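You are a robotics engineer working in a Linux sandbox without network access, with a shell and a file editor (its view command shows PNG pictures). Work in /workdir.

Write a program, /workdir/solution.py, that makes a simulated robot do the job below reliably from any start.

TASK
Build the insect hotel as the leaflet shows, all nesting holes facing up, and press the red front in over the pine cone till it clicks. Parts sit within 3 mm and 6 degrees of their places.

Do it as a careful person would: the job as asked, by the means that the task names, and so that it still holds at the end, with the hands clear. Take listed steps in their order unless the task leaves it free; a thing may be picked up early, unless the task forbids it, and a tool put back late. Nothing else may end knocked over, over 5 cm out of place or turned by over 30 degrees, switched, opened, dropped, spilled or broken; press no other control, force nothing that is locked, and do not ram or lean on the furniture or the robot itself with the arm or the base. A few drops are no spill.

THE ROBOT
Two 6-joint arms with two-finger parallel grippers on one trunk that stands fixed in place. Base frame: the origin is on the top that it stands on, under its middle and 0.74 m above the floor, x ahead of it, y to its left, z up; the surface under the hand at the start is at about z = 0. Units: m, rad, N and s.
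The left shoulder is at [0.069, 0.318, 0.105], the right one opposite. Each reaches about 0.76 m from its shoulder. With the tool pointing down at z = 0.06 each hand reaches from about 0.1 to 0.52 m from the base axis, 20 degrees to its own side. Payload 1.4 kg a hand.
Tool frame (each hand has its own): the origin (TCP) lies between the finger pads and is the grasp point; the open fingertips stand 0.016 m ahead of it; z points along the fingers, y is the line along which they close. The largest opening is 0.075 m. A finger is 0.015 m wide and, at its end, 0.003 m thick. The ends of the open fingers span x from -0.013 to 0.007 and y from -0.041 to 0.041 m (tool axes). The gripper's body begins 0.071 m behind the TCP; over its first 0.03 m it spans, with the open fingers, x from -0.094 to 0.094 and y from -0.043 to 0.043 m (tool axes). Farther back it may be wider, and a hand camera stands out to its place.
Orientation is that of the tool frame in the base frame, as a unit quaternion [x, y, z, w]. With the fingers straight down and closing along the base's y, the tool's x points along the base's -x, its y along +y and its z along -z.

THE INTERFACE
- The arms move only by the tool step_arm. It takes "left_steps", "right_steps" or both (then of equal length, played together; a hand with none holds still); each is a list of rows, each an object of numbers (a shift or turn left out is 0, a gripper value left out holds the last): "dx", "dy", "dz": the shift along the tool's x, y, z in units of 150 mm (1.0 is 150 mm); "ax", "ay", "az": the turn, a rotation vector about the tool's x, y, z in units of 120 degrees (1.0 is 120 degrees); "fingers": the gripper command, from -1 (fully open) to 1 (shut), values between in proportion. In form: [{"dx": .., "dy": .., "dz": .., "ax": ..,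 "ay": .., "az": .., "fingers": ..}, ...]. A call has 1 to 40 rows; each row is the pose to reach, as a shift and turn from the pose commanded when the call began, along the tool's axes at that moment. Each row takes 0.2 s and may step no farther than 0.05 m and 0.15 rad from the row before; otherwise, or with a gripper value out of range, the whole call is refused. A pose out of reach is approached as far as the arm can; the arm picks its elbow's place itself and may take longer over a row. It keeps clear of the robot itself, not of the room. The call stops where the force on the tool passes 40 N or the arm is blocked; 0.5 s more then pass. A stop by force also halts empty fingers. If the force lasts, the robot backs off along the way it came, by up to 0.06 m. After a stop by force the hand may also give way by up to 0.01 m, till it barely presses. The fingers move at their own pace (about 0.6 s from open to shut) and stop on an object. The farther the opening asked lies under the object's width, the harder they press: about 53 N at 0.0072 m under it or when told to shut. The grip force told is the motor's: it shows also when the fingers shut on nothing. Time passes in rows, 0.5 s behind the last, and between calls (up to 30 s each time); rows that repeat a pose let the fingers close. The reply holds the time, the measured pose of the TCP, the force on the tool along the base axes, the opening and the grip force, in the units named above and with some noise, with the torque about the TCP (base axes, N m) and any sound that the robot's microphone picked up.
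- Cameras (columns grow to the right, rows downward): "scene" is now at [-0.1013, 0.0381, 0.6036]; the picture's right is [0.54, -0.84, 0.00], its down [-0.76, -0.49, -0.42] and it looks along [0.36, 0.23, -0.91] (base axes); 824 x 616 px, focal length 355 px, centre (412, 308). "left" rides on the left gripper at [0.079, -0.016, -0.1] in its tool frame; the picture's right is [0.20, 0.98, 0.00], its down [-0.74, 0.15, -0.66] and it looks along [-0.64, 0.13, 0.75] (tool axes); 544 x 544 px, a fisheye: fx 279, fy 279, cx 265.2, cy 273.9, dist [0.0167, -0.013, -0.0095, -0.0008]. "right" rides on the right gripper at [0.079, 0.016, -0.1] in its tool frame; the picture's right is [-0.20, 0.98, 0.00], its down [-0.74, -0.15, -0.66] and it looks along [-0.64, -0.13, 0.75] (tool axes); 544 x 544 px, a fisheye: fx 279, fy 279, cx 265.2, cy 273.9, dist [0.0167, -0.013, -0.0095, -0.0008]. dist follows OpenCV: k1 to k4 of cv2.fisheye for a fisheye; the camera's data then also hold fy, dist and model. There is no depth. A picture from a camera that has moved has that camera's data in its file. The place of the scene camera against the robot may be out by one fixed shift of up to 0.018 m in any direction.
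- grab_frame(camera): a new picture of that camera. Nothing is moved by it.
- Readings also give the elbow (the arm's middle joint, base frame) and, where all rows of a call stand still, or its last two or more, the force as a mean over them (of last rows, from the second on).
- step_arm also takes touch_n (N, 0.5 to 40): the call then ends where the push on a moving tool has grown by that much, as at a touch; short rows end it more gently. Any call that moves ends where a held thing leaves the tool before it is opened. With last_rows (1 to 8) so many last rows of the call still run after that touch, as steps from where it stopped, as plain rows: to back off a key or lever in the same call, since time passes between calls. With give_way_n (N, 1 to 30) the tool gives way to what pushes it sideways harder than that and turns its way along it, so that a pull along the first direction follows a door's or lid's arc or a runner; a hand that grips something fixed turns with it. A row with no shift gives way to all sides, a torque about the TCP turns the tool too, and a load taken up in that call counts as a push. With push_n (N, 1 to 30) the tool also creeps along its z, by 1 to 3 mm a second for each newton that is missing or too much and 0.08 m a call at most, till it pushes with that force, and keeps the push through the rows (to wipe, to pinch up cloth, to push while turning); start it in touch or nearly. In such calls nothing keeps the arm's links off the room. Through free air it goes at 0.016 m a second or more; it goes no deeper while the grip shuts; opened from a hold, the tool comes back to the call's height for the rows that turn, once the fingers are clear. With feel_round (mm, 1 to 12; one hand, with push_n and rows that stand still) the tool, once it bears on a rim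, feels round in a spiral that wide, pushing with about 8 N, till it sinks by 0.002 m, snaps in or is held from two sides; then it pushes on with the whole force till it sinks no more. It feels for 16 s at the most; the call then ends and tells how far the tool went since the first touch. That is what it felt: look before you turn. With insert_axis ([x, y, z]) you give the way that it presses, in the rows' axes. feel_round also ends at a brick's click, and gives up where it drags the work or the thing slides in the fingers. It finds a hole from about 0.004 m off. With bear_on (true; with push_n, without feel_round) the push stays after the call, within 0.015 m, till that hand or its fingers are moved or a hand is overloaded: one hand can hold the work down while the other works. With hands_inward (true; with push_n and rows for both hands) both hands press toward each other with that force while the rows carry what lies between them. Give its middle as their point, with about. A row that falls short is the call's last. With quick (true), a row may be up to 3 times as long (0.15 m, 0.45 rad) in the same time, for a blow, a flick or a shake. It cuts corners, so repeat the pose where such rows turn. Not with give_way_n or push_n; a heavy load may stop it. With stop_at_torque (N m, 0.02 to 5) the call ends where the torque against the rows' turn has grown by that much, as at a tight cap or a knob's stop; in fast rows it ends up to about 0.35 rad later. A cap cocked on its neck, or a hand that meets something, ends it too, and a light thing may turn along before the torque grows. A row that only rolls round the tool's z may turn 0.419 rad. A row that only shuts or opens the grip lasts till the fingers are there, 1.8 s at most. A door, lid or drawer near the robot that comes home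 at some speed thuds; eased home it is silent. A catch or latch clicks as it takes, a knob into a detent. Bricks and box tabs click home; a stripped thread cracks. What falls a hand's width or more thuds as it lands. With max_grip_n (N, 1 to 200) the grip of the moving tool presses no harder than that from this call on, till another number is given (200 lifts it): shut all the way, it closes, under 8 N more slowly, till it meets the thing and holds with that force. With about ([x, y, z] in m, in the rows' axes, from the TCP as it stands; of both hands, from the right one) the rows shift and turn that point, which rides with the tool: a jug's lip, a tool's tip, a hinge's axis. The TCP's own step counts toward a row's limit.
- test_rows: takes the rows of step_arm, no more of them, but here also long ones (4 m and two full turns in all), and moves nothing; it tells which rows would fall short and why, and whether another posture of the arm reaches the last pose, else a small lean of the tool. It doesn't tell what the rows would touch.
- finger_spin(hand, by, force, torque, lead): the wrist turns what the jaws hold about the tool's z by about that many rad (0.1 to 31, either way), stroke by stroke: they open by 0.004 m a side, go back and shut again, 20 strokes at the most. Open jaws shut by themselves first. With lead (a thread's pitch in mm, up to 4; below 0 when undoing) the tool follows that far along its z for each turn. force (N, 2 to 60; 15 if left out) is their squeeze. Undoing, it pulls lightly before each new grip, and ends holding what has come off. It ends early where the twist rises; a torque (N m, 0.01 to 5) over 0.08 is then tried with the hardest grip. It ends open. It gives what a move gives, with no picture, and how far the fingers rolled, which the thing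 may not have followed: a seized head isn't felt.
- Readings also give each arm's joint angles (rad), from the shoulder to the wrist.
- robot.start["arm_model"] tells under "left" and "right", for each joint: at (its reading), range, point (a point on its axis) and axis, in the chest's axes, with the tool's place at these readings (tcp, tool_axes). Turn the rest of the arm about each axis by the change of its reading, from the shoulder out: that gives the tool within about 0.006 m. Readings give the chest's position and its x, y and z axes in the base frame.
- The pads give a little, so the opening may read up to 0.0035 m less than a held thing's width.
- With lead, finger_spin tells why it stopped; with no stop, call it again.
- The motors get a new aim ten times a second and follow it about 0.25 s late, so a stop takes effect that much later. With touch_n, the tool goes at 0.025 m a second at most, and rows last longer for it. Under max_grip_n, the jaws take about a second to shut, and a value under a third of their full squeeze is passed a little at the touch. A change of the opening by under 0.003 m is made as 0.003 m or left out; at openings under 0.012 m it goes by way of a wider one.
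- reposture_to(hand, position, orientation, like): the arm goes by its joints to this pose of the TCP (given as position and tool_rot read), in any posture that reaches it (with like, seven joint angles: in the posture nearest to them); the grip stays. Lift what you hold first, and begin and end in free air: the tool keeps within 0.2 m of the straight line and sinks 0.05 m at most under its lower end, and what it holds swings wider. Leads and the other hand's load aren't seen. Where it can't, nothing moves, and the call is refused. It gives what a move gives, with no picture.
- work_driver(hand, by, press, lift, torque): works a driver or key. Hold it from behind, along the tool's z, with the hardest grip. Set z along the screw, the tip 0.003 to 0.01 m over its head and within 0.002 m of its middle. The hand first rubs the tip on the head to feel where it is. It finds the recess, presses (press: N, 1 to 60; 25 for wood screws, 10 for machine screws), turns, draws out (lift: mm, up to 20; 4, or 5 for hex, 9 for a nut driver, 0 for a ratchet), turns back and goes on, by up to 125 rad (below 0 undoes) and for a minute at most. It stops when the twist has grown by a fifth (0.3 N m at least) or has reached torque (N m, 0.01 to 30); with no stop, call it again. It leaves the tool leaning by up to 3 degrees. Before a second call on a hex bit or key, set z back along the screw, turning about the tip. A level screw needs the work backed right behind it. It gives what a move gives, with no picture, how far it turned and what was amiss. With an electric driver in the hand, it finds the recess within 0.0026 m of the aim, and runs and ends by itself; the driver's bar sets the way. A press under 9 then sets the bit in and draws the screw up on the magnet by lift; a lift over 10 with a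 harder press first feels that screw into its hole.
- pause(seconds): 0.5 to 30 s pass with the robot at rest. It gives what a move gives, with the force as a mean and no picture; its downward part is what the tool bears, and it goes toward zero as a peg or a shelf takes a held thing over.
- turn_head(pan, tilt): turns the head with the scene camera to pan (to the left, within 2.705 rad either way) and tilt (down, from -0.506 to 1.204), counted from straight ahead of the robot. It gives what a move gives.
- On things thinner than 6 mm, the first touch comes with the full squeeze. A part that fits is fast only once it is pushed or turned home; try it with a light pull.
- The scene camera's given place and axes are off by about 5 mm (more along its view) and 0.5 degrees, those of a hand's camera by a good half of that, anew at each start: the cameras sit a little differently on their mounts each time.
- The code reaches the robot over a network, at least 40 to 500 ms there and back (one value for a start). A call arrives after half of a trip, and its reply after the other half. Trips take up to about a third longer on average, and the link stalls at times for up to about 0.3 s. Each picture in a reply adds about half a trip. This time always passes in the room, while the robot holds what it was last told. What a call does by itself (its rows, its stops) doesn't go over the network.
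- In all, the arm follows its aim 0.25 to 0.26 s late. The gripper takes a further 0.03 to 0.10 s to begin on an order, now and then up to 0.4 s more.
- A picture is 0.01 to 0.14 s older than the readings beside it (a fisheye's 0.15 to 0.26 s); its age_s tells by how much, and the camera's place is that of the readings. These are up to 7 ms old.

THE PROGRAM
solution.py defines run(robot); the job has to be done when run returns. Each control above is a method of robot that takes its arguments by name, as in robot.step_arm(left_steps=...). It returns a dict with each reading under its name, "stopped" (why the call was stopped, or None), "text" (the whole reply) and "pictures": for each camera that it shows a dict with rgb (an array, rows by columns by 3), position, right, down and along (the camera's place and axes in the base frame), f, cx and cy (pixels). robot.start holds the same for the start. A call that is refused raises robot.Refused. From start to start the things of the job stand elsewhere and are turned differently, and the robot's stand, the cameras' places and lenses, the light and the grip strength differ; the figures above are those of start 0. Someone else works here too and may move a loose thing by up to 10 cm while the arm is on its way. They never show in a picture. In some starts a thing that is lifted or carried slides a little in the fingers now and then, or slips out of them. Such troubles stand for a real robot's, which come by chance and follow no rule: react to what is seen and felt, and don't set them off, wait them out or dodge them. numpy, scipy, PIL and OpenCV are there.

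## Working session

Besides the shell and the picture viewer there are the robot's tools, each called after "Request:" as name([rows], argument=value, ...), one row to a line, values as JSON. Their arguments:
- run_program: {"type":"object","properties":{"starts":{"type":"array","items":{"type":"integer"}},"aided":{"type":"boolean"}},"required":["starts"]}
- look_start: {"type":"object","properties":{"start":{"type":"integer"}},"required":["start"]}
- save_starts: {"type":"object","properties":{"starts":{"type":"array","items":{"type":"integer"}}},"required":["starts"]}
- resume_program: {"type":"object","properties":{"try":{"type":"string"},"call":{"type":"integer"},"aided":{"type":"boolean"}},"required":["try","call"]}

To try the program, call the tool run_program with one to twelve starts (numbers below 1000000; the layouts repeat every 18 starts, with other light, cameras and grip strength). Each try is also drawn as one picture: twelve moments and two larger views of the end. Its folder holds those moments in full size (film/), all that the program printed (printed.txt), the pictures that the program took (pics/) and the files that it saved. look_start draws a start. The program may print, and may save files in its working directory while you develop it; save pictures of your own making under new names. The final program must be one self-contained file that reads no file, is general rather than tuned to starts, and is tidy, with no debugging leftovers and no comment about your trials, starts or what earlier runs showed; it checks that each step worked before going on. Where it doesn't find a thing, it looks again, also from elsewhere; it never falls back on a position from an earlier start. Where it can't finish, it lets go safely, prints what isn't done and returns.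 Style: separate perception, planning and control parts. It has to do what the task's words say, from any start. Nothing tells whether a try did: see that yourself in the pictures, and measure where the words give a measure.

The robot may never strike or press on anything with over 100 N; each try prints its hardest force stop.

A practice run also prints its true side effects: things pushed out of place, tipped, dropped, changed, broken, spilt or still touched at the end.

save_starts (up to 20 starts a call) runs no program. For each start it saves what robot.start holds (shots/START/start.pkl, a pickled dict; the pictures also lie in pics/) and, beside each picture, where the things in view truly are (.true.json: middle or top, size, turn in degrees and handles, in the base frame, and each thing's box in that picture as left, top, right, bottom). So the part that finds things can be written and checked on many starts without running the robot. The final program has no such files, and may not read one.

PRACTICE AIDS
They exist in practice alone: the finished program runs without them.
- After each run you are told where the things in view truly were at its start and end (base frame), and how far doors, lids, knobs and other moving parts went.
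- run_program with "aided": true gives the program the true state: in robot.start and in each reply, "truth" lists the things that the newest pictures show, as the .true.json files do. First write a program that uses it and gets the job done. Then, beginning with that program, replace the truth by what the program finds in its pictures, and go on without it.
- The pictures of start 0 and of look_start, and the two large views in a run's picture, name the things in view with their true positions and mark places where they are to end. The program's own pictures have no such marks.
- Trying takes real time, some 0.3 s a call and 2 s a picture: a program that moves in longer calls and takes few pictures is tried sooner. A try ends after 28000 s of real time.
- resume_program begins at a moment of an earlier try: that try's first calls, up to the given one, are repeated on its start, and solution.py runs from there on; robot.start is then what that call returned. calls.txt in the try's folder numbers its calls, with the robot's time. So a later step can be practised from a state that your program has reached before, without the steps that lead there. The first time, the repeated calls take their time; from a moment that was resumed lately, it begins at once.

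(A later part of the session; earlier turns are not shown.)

View /workdir/runs/043_start161/film.png

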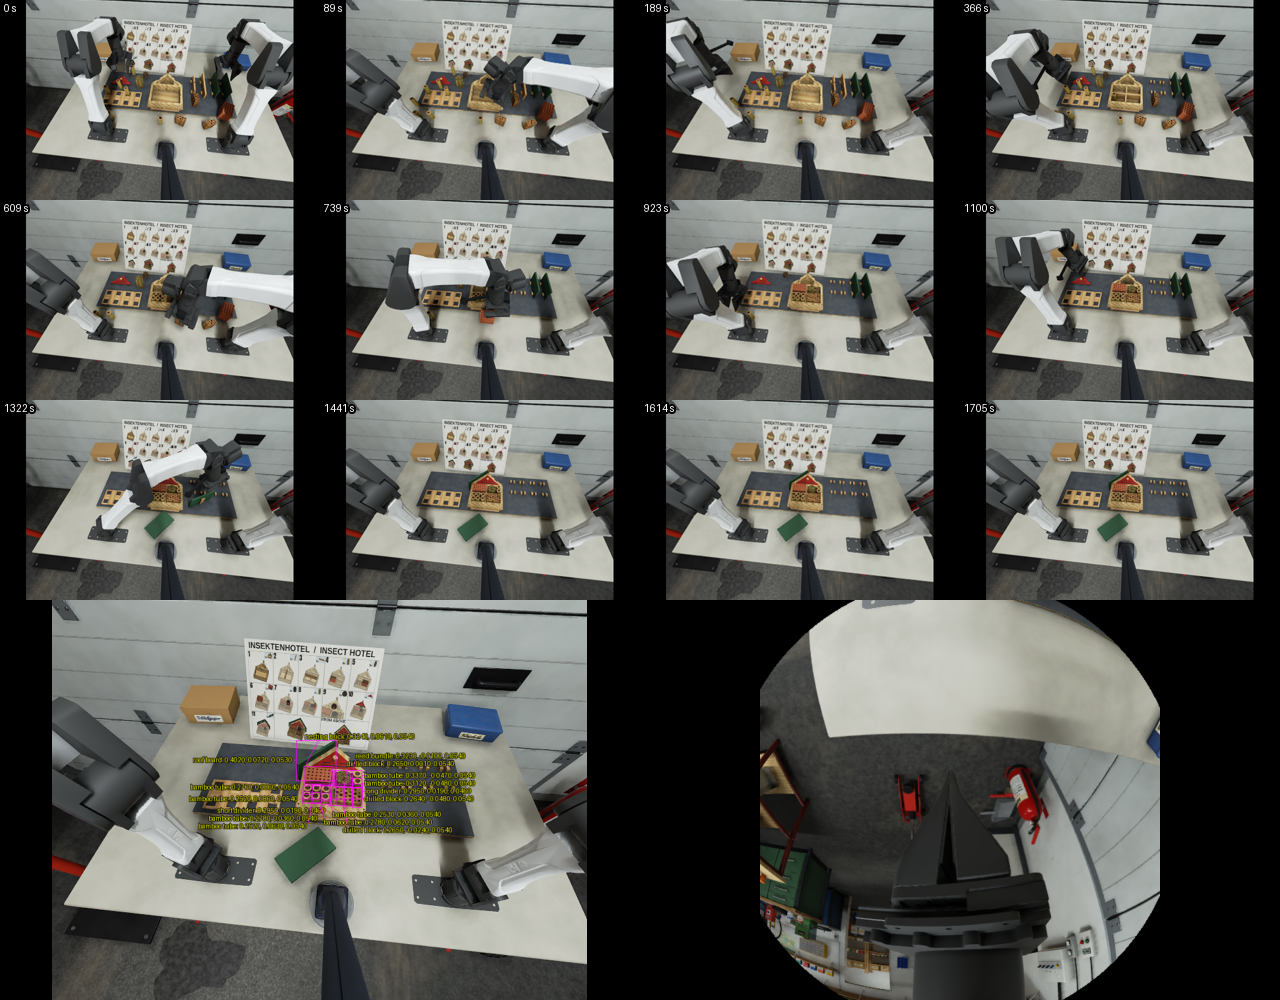

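View /workdir/view/b.png

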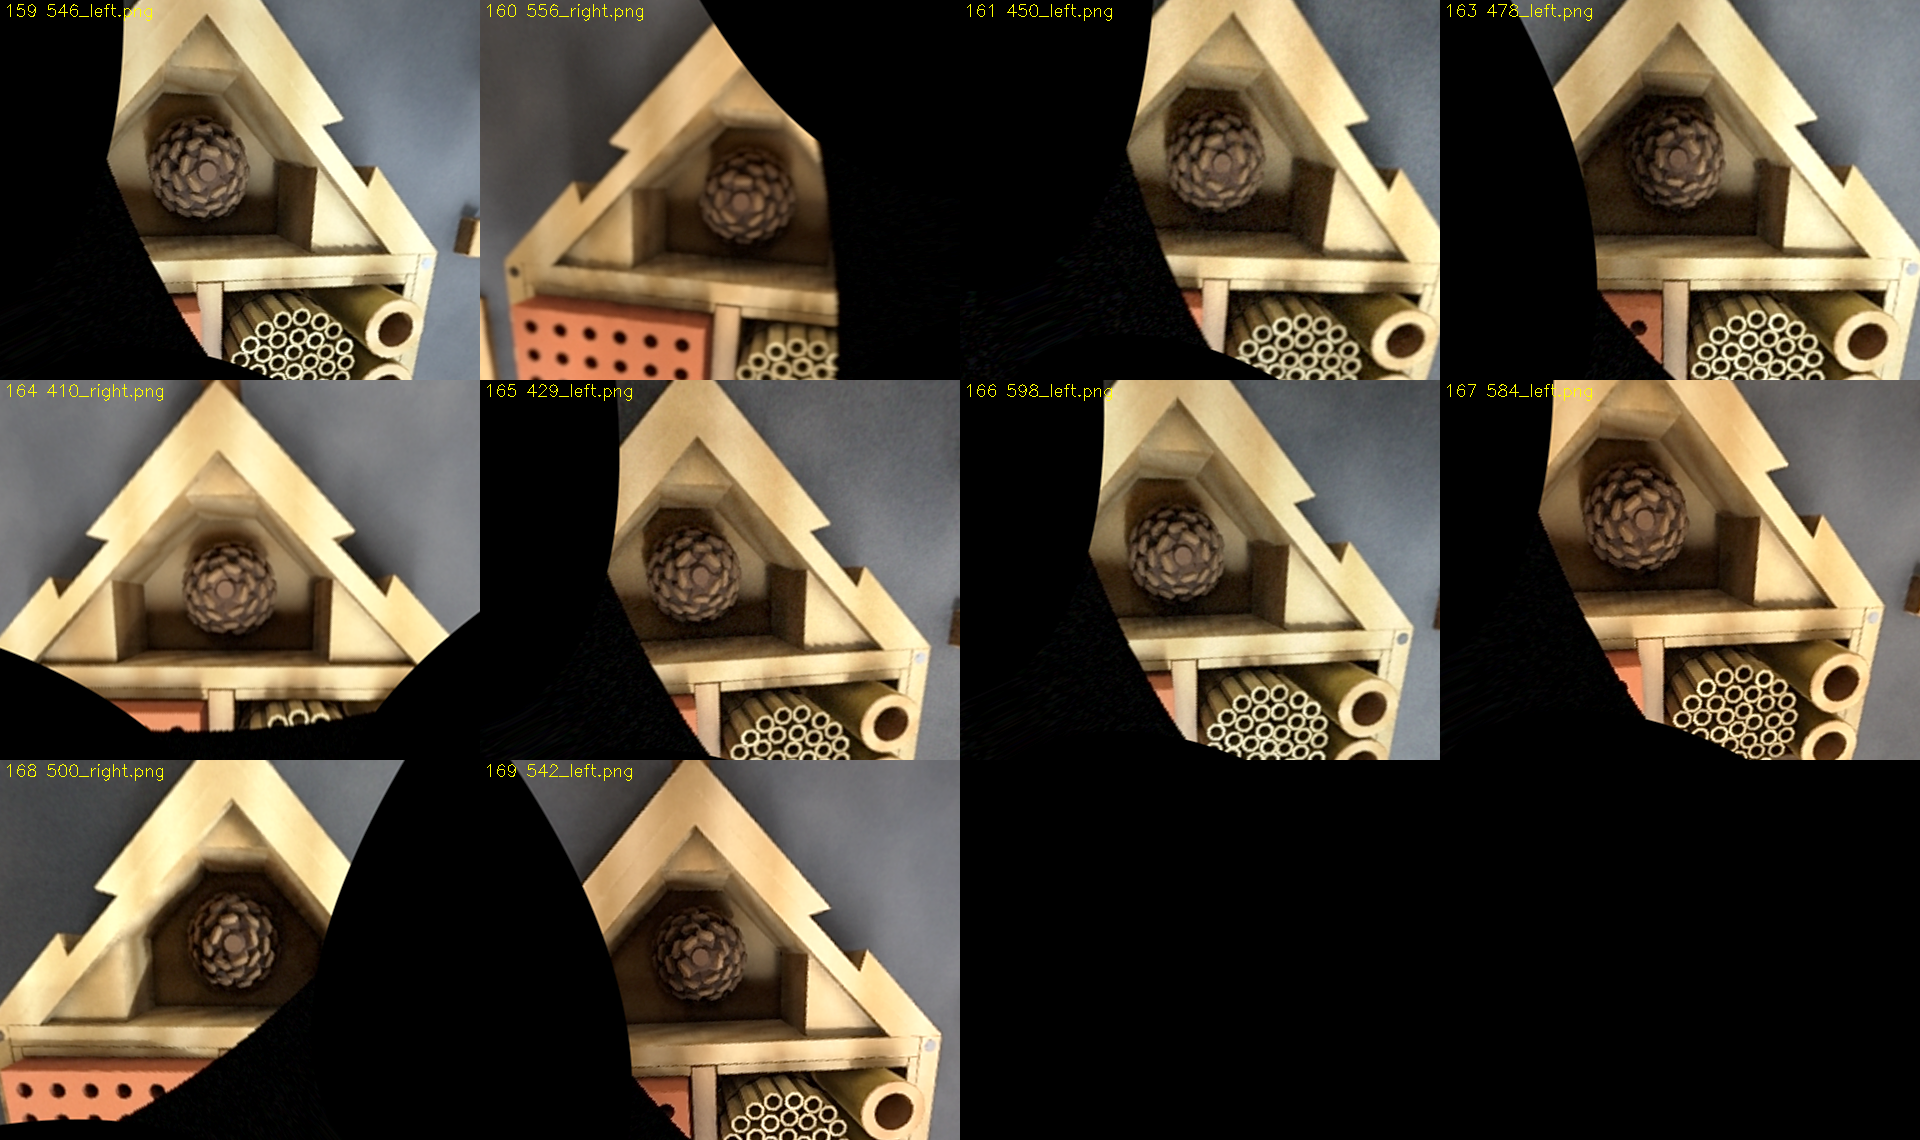

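View /workdir/view/a.png

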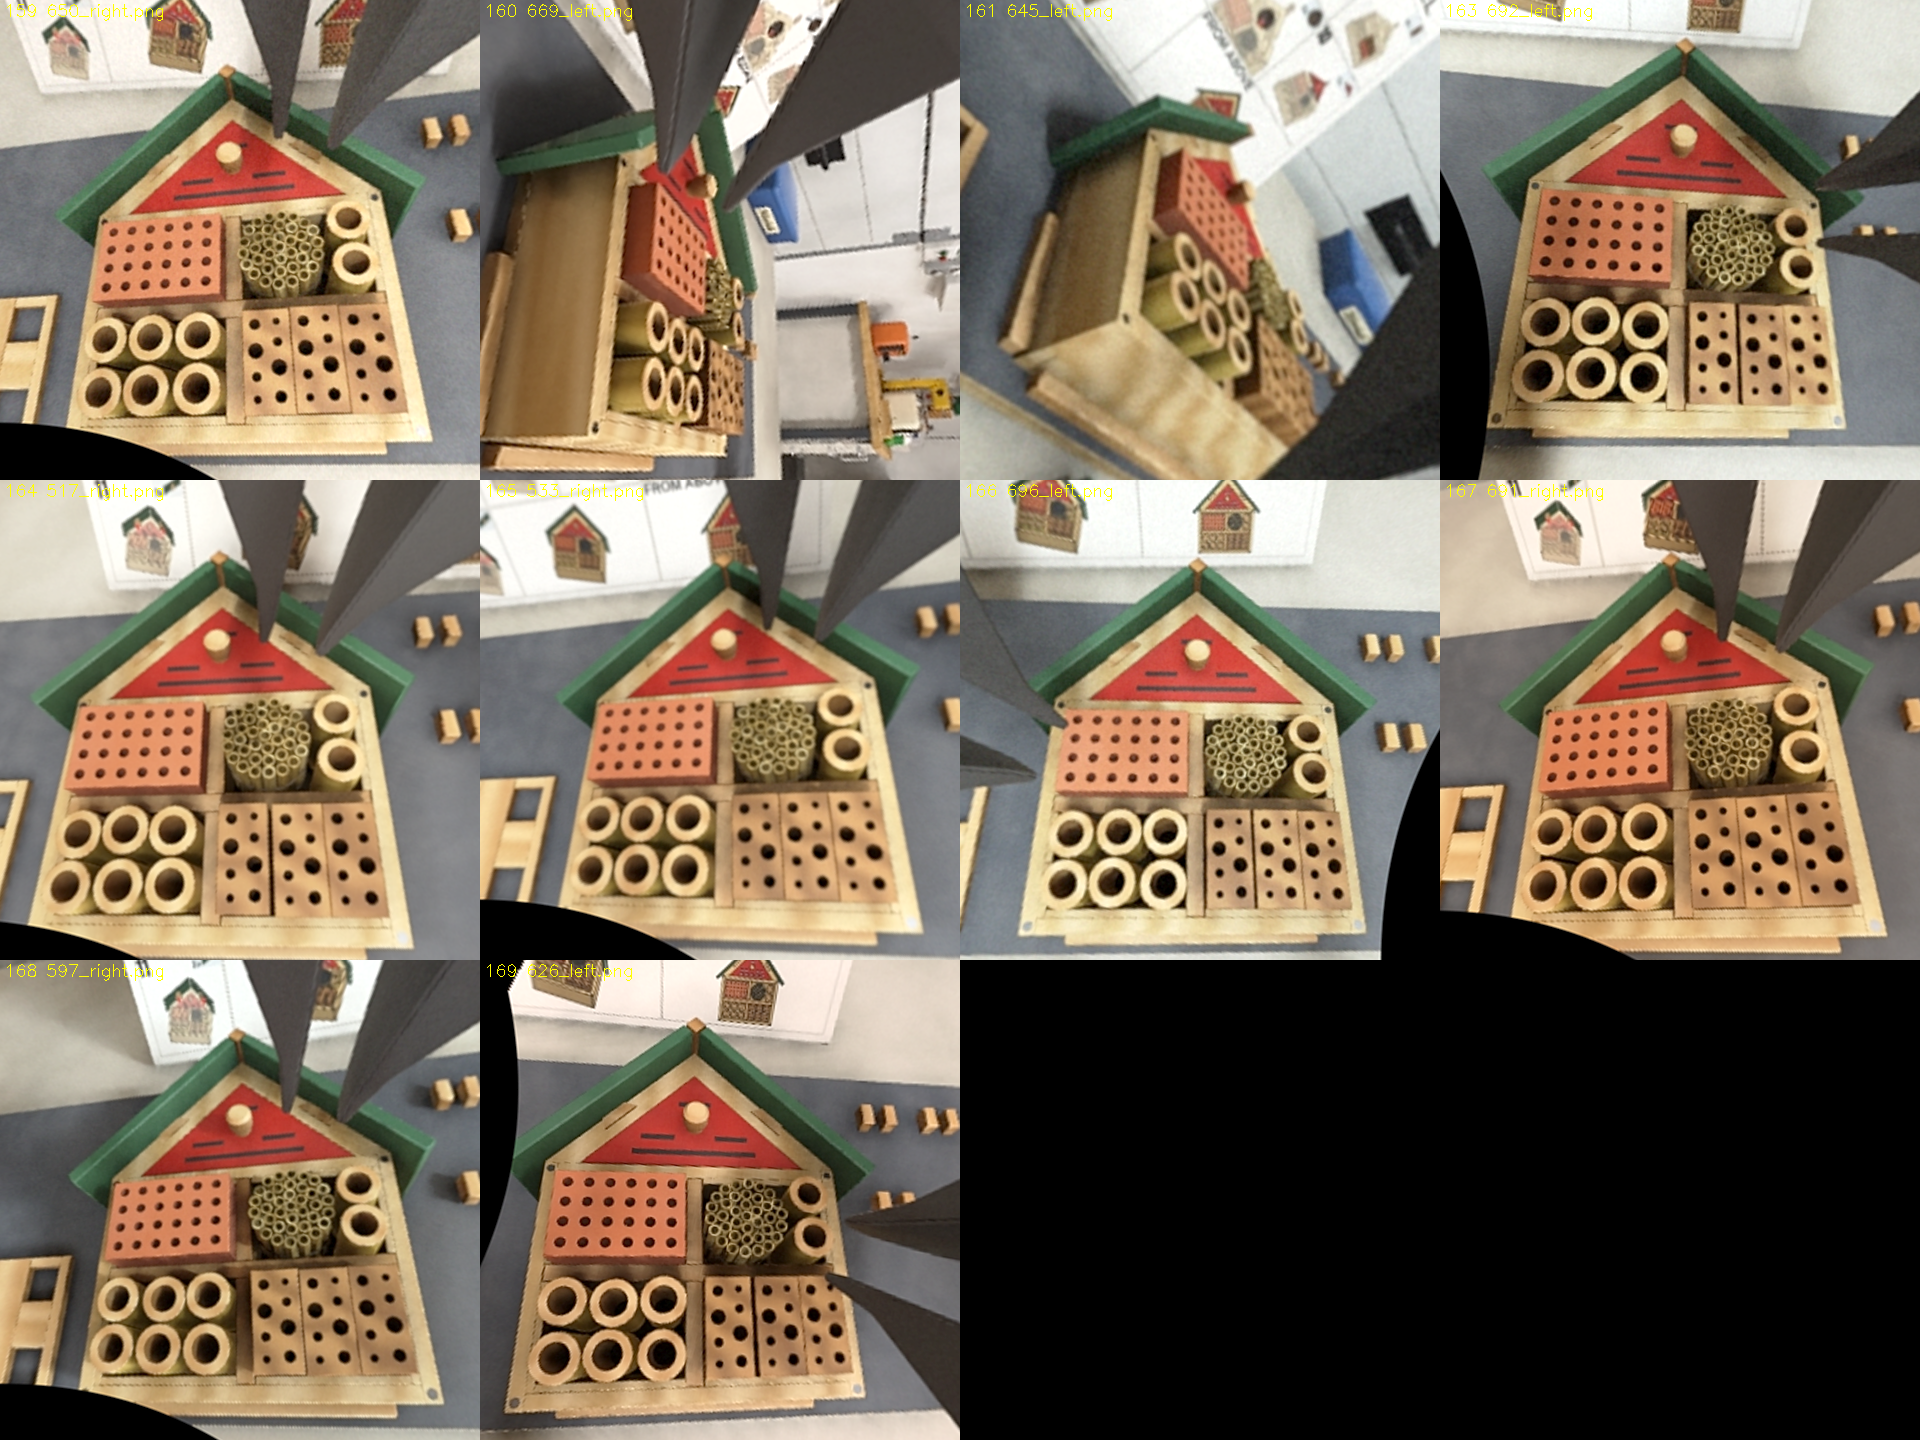

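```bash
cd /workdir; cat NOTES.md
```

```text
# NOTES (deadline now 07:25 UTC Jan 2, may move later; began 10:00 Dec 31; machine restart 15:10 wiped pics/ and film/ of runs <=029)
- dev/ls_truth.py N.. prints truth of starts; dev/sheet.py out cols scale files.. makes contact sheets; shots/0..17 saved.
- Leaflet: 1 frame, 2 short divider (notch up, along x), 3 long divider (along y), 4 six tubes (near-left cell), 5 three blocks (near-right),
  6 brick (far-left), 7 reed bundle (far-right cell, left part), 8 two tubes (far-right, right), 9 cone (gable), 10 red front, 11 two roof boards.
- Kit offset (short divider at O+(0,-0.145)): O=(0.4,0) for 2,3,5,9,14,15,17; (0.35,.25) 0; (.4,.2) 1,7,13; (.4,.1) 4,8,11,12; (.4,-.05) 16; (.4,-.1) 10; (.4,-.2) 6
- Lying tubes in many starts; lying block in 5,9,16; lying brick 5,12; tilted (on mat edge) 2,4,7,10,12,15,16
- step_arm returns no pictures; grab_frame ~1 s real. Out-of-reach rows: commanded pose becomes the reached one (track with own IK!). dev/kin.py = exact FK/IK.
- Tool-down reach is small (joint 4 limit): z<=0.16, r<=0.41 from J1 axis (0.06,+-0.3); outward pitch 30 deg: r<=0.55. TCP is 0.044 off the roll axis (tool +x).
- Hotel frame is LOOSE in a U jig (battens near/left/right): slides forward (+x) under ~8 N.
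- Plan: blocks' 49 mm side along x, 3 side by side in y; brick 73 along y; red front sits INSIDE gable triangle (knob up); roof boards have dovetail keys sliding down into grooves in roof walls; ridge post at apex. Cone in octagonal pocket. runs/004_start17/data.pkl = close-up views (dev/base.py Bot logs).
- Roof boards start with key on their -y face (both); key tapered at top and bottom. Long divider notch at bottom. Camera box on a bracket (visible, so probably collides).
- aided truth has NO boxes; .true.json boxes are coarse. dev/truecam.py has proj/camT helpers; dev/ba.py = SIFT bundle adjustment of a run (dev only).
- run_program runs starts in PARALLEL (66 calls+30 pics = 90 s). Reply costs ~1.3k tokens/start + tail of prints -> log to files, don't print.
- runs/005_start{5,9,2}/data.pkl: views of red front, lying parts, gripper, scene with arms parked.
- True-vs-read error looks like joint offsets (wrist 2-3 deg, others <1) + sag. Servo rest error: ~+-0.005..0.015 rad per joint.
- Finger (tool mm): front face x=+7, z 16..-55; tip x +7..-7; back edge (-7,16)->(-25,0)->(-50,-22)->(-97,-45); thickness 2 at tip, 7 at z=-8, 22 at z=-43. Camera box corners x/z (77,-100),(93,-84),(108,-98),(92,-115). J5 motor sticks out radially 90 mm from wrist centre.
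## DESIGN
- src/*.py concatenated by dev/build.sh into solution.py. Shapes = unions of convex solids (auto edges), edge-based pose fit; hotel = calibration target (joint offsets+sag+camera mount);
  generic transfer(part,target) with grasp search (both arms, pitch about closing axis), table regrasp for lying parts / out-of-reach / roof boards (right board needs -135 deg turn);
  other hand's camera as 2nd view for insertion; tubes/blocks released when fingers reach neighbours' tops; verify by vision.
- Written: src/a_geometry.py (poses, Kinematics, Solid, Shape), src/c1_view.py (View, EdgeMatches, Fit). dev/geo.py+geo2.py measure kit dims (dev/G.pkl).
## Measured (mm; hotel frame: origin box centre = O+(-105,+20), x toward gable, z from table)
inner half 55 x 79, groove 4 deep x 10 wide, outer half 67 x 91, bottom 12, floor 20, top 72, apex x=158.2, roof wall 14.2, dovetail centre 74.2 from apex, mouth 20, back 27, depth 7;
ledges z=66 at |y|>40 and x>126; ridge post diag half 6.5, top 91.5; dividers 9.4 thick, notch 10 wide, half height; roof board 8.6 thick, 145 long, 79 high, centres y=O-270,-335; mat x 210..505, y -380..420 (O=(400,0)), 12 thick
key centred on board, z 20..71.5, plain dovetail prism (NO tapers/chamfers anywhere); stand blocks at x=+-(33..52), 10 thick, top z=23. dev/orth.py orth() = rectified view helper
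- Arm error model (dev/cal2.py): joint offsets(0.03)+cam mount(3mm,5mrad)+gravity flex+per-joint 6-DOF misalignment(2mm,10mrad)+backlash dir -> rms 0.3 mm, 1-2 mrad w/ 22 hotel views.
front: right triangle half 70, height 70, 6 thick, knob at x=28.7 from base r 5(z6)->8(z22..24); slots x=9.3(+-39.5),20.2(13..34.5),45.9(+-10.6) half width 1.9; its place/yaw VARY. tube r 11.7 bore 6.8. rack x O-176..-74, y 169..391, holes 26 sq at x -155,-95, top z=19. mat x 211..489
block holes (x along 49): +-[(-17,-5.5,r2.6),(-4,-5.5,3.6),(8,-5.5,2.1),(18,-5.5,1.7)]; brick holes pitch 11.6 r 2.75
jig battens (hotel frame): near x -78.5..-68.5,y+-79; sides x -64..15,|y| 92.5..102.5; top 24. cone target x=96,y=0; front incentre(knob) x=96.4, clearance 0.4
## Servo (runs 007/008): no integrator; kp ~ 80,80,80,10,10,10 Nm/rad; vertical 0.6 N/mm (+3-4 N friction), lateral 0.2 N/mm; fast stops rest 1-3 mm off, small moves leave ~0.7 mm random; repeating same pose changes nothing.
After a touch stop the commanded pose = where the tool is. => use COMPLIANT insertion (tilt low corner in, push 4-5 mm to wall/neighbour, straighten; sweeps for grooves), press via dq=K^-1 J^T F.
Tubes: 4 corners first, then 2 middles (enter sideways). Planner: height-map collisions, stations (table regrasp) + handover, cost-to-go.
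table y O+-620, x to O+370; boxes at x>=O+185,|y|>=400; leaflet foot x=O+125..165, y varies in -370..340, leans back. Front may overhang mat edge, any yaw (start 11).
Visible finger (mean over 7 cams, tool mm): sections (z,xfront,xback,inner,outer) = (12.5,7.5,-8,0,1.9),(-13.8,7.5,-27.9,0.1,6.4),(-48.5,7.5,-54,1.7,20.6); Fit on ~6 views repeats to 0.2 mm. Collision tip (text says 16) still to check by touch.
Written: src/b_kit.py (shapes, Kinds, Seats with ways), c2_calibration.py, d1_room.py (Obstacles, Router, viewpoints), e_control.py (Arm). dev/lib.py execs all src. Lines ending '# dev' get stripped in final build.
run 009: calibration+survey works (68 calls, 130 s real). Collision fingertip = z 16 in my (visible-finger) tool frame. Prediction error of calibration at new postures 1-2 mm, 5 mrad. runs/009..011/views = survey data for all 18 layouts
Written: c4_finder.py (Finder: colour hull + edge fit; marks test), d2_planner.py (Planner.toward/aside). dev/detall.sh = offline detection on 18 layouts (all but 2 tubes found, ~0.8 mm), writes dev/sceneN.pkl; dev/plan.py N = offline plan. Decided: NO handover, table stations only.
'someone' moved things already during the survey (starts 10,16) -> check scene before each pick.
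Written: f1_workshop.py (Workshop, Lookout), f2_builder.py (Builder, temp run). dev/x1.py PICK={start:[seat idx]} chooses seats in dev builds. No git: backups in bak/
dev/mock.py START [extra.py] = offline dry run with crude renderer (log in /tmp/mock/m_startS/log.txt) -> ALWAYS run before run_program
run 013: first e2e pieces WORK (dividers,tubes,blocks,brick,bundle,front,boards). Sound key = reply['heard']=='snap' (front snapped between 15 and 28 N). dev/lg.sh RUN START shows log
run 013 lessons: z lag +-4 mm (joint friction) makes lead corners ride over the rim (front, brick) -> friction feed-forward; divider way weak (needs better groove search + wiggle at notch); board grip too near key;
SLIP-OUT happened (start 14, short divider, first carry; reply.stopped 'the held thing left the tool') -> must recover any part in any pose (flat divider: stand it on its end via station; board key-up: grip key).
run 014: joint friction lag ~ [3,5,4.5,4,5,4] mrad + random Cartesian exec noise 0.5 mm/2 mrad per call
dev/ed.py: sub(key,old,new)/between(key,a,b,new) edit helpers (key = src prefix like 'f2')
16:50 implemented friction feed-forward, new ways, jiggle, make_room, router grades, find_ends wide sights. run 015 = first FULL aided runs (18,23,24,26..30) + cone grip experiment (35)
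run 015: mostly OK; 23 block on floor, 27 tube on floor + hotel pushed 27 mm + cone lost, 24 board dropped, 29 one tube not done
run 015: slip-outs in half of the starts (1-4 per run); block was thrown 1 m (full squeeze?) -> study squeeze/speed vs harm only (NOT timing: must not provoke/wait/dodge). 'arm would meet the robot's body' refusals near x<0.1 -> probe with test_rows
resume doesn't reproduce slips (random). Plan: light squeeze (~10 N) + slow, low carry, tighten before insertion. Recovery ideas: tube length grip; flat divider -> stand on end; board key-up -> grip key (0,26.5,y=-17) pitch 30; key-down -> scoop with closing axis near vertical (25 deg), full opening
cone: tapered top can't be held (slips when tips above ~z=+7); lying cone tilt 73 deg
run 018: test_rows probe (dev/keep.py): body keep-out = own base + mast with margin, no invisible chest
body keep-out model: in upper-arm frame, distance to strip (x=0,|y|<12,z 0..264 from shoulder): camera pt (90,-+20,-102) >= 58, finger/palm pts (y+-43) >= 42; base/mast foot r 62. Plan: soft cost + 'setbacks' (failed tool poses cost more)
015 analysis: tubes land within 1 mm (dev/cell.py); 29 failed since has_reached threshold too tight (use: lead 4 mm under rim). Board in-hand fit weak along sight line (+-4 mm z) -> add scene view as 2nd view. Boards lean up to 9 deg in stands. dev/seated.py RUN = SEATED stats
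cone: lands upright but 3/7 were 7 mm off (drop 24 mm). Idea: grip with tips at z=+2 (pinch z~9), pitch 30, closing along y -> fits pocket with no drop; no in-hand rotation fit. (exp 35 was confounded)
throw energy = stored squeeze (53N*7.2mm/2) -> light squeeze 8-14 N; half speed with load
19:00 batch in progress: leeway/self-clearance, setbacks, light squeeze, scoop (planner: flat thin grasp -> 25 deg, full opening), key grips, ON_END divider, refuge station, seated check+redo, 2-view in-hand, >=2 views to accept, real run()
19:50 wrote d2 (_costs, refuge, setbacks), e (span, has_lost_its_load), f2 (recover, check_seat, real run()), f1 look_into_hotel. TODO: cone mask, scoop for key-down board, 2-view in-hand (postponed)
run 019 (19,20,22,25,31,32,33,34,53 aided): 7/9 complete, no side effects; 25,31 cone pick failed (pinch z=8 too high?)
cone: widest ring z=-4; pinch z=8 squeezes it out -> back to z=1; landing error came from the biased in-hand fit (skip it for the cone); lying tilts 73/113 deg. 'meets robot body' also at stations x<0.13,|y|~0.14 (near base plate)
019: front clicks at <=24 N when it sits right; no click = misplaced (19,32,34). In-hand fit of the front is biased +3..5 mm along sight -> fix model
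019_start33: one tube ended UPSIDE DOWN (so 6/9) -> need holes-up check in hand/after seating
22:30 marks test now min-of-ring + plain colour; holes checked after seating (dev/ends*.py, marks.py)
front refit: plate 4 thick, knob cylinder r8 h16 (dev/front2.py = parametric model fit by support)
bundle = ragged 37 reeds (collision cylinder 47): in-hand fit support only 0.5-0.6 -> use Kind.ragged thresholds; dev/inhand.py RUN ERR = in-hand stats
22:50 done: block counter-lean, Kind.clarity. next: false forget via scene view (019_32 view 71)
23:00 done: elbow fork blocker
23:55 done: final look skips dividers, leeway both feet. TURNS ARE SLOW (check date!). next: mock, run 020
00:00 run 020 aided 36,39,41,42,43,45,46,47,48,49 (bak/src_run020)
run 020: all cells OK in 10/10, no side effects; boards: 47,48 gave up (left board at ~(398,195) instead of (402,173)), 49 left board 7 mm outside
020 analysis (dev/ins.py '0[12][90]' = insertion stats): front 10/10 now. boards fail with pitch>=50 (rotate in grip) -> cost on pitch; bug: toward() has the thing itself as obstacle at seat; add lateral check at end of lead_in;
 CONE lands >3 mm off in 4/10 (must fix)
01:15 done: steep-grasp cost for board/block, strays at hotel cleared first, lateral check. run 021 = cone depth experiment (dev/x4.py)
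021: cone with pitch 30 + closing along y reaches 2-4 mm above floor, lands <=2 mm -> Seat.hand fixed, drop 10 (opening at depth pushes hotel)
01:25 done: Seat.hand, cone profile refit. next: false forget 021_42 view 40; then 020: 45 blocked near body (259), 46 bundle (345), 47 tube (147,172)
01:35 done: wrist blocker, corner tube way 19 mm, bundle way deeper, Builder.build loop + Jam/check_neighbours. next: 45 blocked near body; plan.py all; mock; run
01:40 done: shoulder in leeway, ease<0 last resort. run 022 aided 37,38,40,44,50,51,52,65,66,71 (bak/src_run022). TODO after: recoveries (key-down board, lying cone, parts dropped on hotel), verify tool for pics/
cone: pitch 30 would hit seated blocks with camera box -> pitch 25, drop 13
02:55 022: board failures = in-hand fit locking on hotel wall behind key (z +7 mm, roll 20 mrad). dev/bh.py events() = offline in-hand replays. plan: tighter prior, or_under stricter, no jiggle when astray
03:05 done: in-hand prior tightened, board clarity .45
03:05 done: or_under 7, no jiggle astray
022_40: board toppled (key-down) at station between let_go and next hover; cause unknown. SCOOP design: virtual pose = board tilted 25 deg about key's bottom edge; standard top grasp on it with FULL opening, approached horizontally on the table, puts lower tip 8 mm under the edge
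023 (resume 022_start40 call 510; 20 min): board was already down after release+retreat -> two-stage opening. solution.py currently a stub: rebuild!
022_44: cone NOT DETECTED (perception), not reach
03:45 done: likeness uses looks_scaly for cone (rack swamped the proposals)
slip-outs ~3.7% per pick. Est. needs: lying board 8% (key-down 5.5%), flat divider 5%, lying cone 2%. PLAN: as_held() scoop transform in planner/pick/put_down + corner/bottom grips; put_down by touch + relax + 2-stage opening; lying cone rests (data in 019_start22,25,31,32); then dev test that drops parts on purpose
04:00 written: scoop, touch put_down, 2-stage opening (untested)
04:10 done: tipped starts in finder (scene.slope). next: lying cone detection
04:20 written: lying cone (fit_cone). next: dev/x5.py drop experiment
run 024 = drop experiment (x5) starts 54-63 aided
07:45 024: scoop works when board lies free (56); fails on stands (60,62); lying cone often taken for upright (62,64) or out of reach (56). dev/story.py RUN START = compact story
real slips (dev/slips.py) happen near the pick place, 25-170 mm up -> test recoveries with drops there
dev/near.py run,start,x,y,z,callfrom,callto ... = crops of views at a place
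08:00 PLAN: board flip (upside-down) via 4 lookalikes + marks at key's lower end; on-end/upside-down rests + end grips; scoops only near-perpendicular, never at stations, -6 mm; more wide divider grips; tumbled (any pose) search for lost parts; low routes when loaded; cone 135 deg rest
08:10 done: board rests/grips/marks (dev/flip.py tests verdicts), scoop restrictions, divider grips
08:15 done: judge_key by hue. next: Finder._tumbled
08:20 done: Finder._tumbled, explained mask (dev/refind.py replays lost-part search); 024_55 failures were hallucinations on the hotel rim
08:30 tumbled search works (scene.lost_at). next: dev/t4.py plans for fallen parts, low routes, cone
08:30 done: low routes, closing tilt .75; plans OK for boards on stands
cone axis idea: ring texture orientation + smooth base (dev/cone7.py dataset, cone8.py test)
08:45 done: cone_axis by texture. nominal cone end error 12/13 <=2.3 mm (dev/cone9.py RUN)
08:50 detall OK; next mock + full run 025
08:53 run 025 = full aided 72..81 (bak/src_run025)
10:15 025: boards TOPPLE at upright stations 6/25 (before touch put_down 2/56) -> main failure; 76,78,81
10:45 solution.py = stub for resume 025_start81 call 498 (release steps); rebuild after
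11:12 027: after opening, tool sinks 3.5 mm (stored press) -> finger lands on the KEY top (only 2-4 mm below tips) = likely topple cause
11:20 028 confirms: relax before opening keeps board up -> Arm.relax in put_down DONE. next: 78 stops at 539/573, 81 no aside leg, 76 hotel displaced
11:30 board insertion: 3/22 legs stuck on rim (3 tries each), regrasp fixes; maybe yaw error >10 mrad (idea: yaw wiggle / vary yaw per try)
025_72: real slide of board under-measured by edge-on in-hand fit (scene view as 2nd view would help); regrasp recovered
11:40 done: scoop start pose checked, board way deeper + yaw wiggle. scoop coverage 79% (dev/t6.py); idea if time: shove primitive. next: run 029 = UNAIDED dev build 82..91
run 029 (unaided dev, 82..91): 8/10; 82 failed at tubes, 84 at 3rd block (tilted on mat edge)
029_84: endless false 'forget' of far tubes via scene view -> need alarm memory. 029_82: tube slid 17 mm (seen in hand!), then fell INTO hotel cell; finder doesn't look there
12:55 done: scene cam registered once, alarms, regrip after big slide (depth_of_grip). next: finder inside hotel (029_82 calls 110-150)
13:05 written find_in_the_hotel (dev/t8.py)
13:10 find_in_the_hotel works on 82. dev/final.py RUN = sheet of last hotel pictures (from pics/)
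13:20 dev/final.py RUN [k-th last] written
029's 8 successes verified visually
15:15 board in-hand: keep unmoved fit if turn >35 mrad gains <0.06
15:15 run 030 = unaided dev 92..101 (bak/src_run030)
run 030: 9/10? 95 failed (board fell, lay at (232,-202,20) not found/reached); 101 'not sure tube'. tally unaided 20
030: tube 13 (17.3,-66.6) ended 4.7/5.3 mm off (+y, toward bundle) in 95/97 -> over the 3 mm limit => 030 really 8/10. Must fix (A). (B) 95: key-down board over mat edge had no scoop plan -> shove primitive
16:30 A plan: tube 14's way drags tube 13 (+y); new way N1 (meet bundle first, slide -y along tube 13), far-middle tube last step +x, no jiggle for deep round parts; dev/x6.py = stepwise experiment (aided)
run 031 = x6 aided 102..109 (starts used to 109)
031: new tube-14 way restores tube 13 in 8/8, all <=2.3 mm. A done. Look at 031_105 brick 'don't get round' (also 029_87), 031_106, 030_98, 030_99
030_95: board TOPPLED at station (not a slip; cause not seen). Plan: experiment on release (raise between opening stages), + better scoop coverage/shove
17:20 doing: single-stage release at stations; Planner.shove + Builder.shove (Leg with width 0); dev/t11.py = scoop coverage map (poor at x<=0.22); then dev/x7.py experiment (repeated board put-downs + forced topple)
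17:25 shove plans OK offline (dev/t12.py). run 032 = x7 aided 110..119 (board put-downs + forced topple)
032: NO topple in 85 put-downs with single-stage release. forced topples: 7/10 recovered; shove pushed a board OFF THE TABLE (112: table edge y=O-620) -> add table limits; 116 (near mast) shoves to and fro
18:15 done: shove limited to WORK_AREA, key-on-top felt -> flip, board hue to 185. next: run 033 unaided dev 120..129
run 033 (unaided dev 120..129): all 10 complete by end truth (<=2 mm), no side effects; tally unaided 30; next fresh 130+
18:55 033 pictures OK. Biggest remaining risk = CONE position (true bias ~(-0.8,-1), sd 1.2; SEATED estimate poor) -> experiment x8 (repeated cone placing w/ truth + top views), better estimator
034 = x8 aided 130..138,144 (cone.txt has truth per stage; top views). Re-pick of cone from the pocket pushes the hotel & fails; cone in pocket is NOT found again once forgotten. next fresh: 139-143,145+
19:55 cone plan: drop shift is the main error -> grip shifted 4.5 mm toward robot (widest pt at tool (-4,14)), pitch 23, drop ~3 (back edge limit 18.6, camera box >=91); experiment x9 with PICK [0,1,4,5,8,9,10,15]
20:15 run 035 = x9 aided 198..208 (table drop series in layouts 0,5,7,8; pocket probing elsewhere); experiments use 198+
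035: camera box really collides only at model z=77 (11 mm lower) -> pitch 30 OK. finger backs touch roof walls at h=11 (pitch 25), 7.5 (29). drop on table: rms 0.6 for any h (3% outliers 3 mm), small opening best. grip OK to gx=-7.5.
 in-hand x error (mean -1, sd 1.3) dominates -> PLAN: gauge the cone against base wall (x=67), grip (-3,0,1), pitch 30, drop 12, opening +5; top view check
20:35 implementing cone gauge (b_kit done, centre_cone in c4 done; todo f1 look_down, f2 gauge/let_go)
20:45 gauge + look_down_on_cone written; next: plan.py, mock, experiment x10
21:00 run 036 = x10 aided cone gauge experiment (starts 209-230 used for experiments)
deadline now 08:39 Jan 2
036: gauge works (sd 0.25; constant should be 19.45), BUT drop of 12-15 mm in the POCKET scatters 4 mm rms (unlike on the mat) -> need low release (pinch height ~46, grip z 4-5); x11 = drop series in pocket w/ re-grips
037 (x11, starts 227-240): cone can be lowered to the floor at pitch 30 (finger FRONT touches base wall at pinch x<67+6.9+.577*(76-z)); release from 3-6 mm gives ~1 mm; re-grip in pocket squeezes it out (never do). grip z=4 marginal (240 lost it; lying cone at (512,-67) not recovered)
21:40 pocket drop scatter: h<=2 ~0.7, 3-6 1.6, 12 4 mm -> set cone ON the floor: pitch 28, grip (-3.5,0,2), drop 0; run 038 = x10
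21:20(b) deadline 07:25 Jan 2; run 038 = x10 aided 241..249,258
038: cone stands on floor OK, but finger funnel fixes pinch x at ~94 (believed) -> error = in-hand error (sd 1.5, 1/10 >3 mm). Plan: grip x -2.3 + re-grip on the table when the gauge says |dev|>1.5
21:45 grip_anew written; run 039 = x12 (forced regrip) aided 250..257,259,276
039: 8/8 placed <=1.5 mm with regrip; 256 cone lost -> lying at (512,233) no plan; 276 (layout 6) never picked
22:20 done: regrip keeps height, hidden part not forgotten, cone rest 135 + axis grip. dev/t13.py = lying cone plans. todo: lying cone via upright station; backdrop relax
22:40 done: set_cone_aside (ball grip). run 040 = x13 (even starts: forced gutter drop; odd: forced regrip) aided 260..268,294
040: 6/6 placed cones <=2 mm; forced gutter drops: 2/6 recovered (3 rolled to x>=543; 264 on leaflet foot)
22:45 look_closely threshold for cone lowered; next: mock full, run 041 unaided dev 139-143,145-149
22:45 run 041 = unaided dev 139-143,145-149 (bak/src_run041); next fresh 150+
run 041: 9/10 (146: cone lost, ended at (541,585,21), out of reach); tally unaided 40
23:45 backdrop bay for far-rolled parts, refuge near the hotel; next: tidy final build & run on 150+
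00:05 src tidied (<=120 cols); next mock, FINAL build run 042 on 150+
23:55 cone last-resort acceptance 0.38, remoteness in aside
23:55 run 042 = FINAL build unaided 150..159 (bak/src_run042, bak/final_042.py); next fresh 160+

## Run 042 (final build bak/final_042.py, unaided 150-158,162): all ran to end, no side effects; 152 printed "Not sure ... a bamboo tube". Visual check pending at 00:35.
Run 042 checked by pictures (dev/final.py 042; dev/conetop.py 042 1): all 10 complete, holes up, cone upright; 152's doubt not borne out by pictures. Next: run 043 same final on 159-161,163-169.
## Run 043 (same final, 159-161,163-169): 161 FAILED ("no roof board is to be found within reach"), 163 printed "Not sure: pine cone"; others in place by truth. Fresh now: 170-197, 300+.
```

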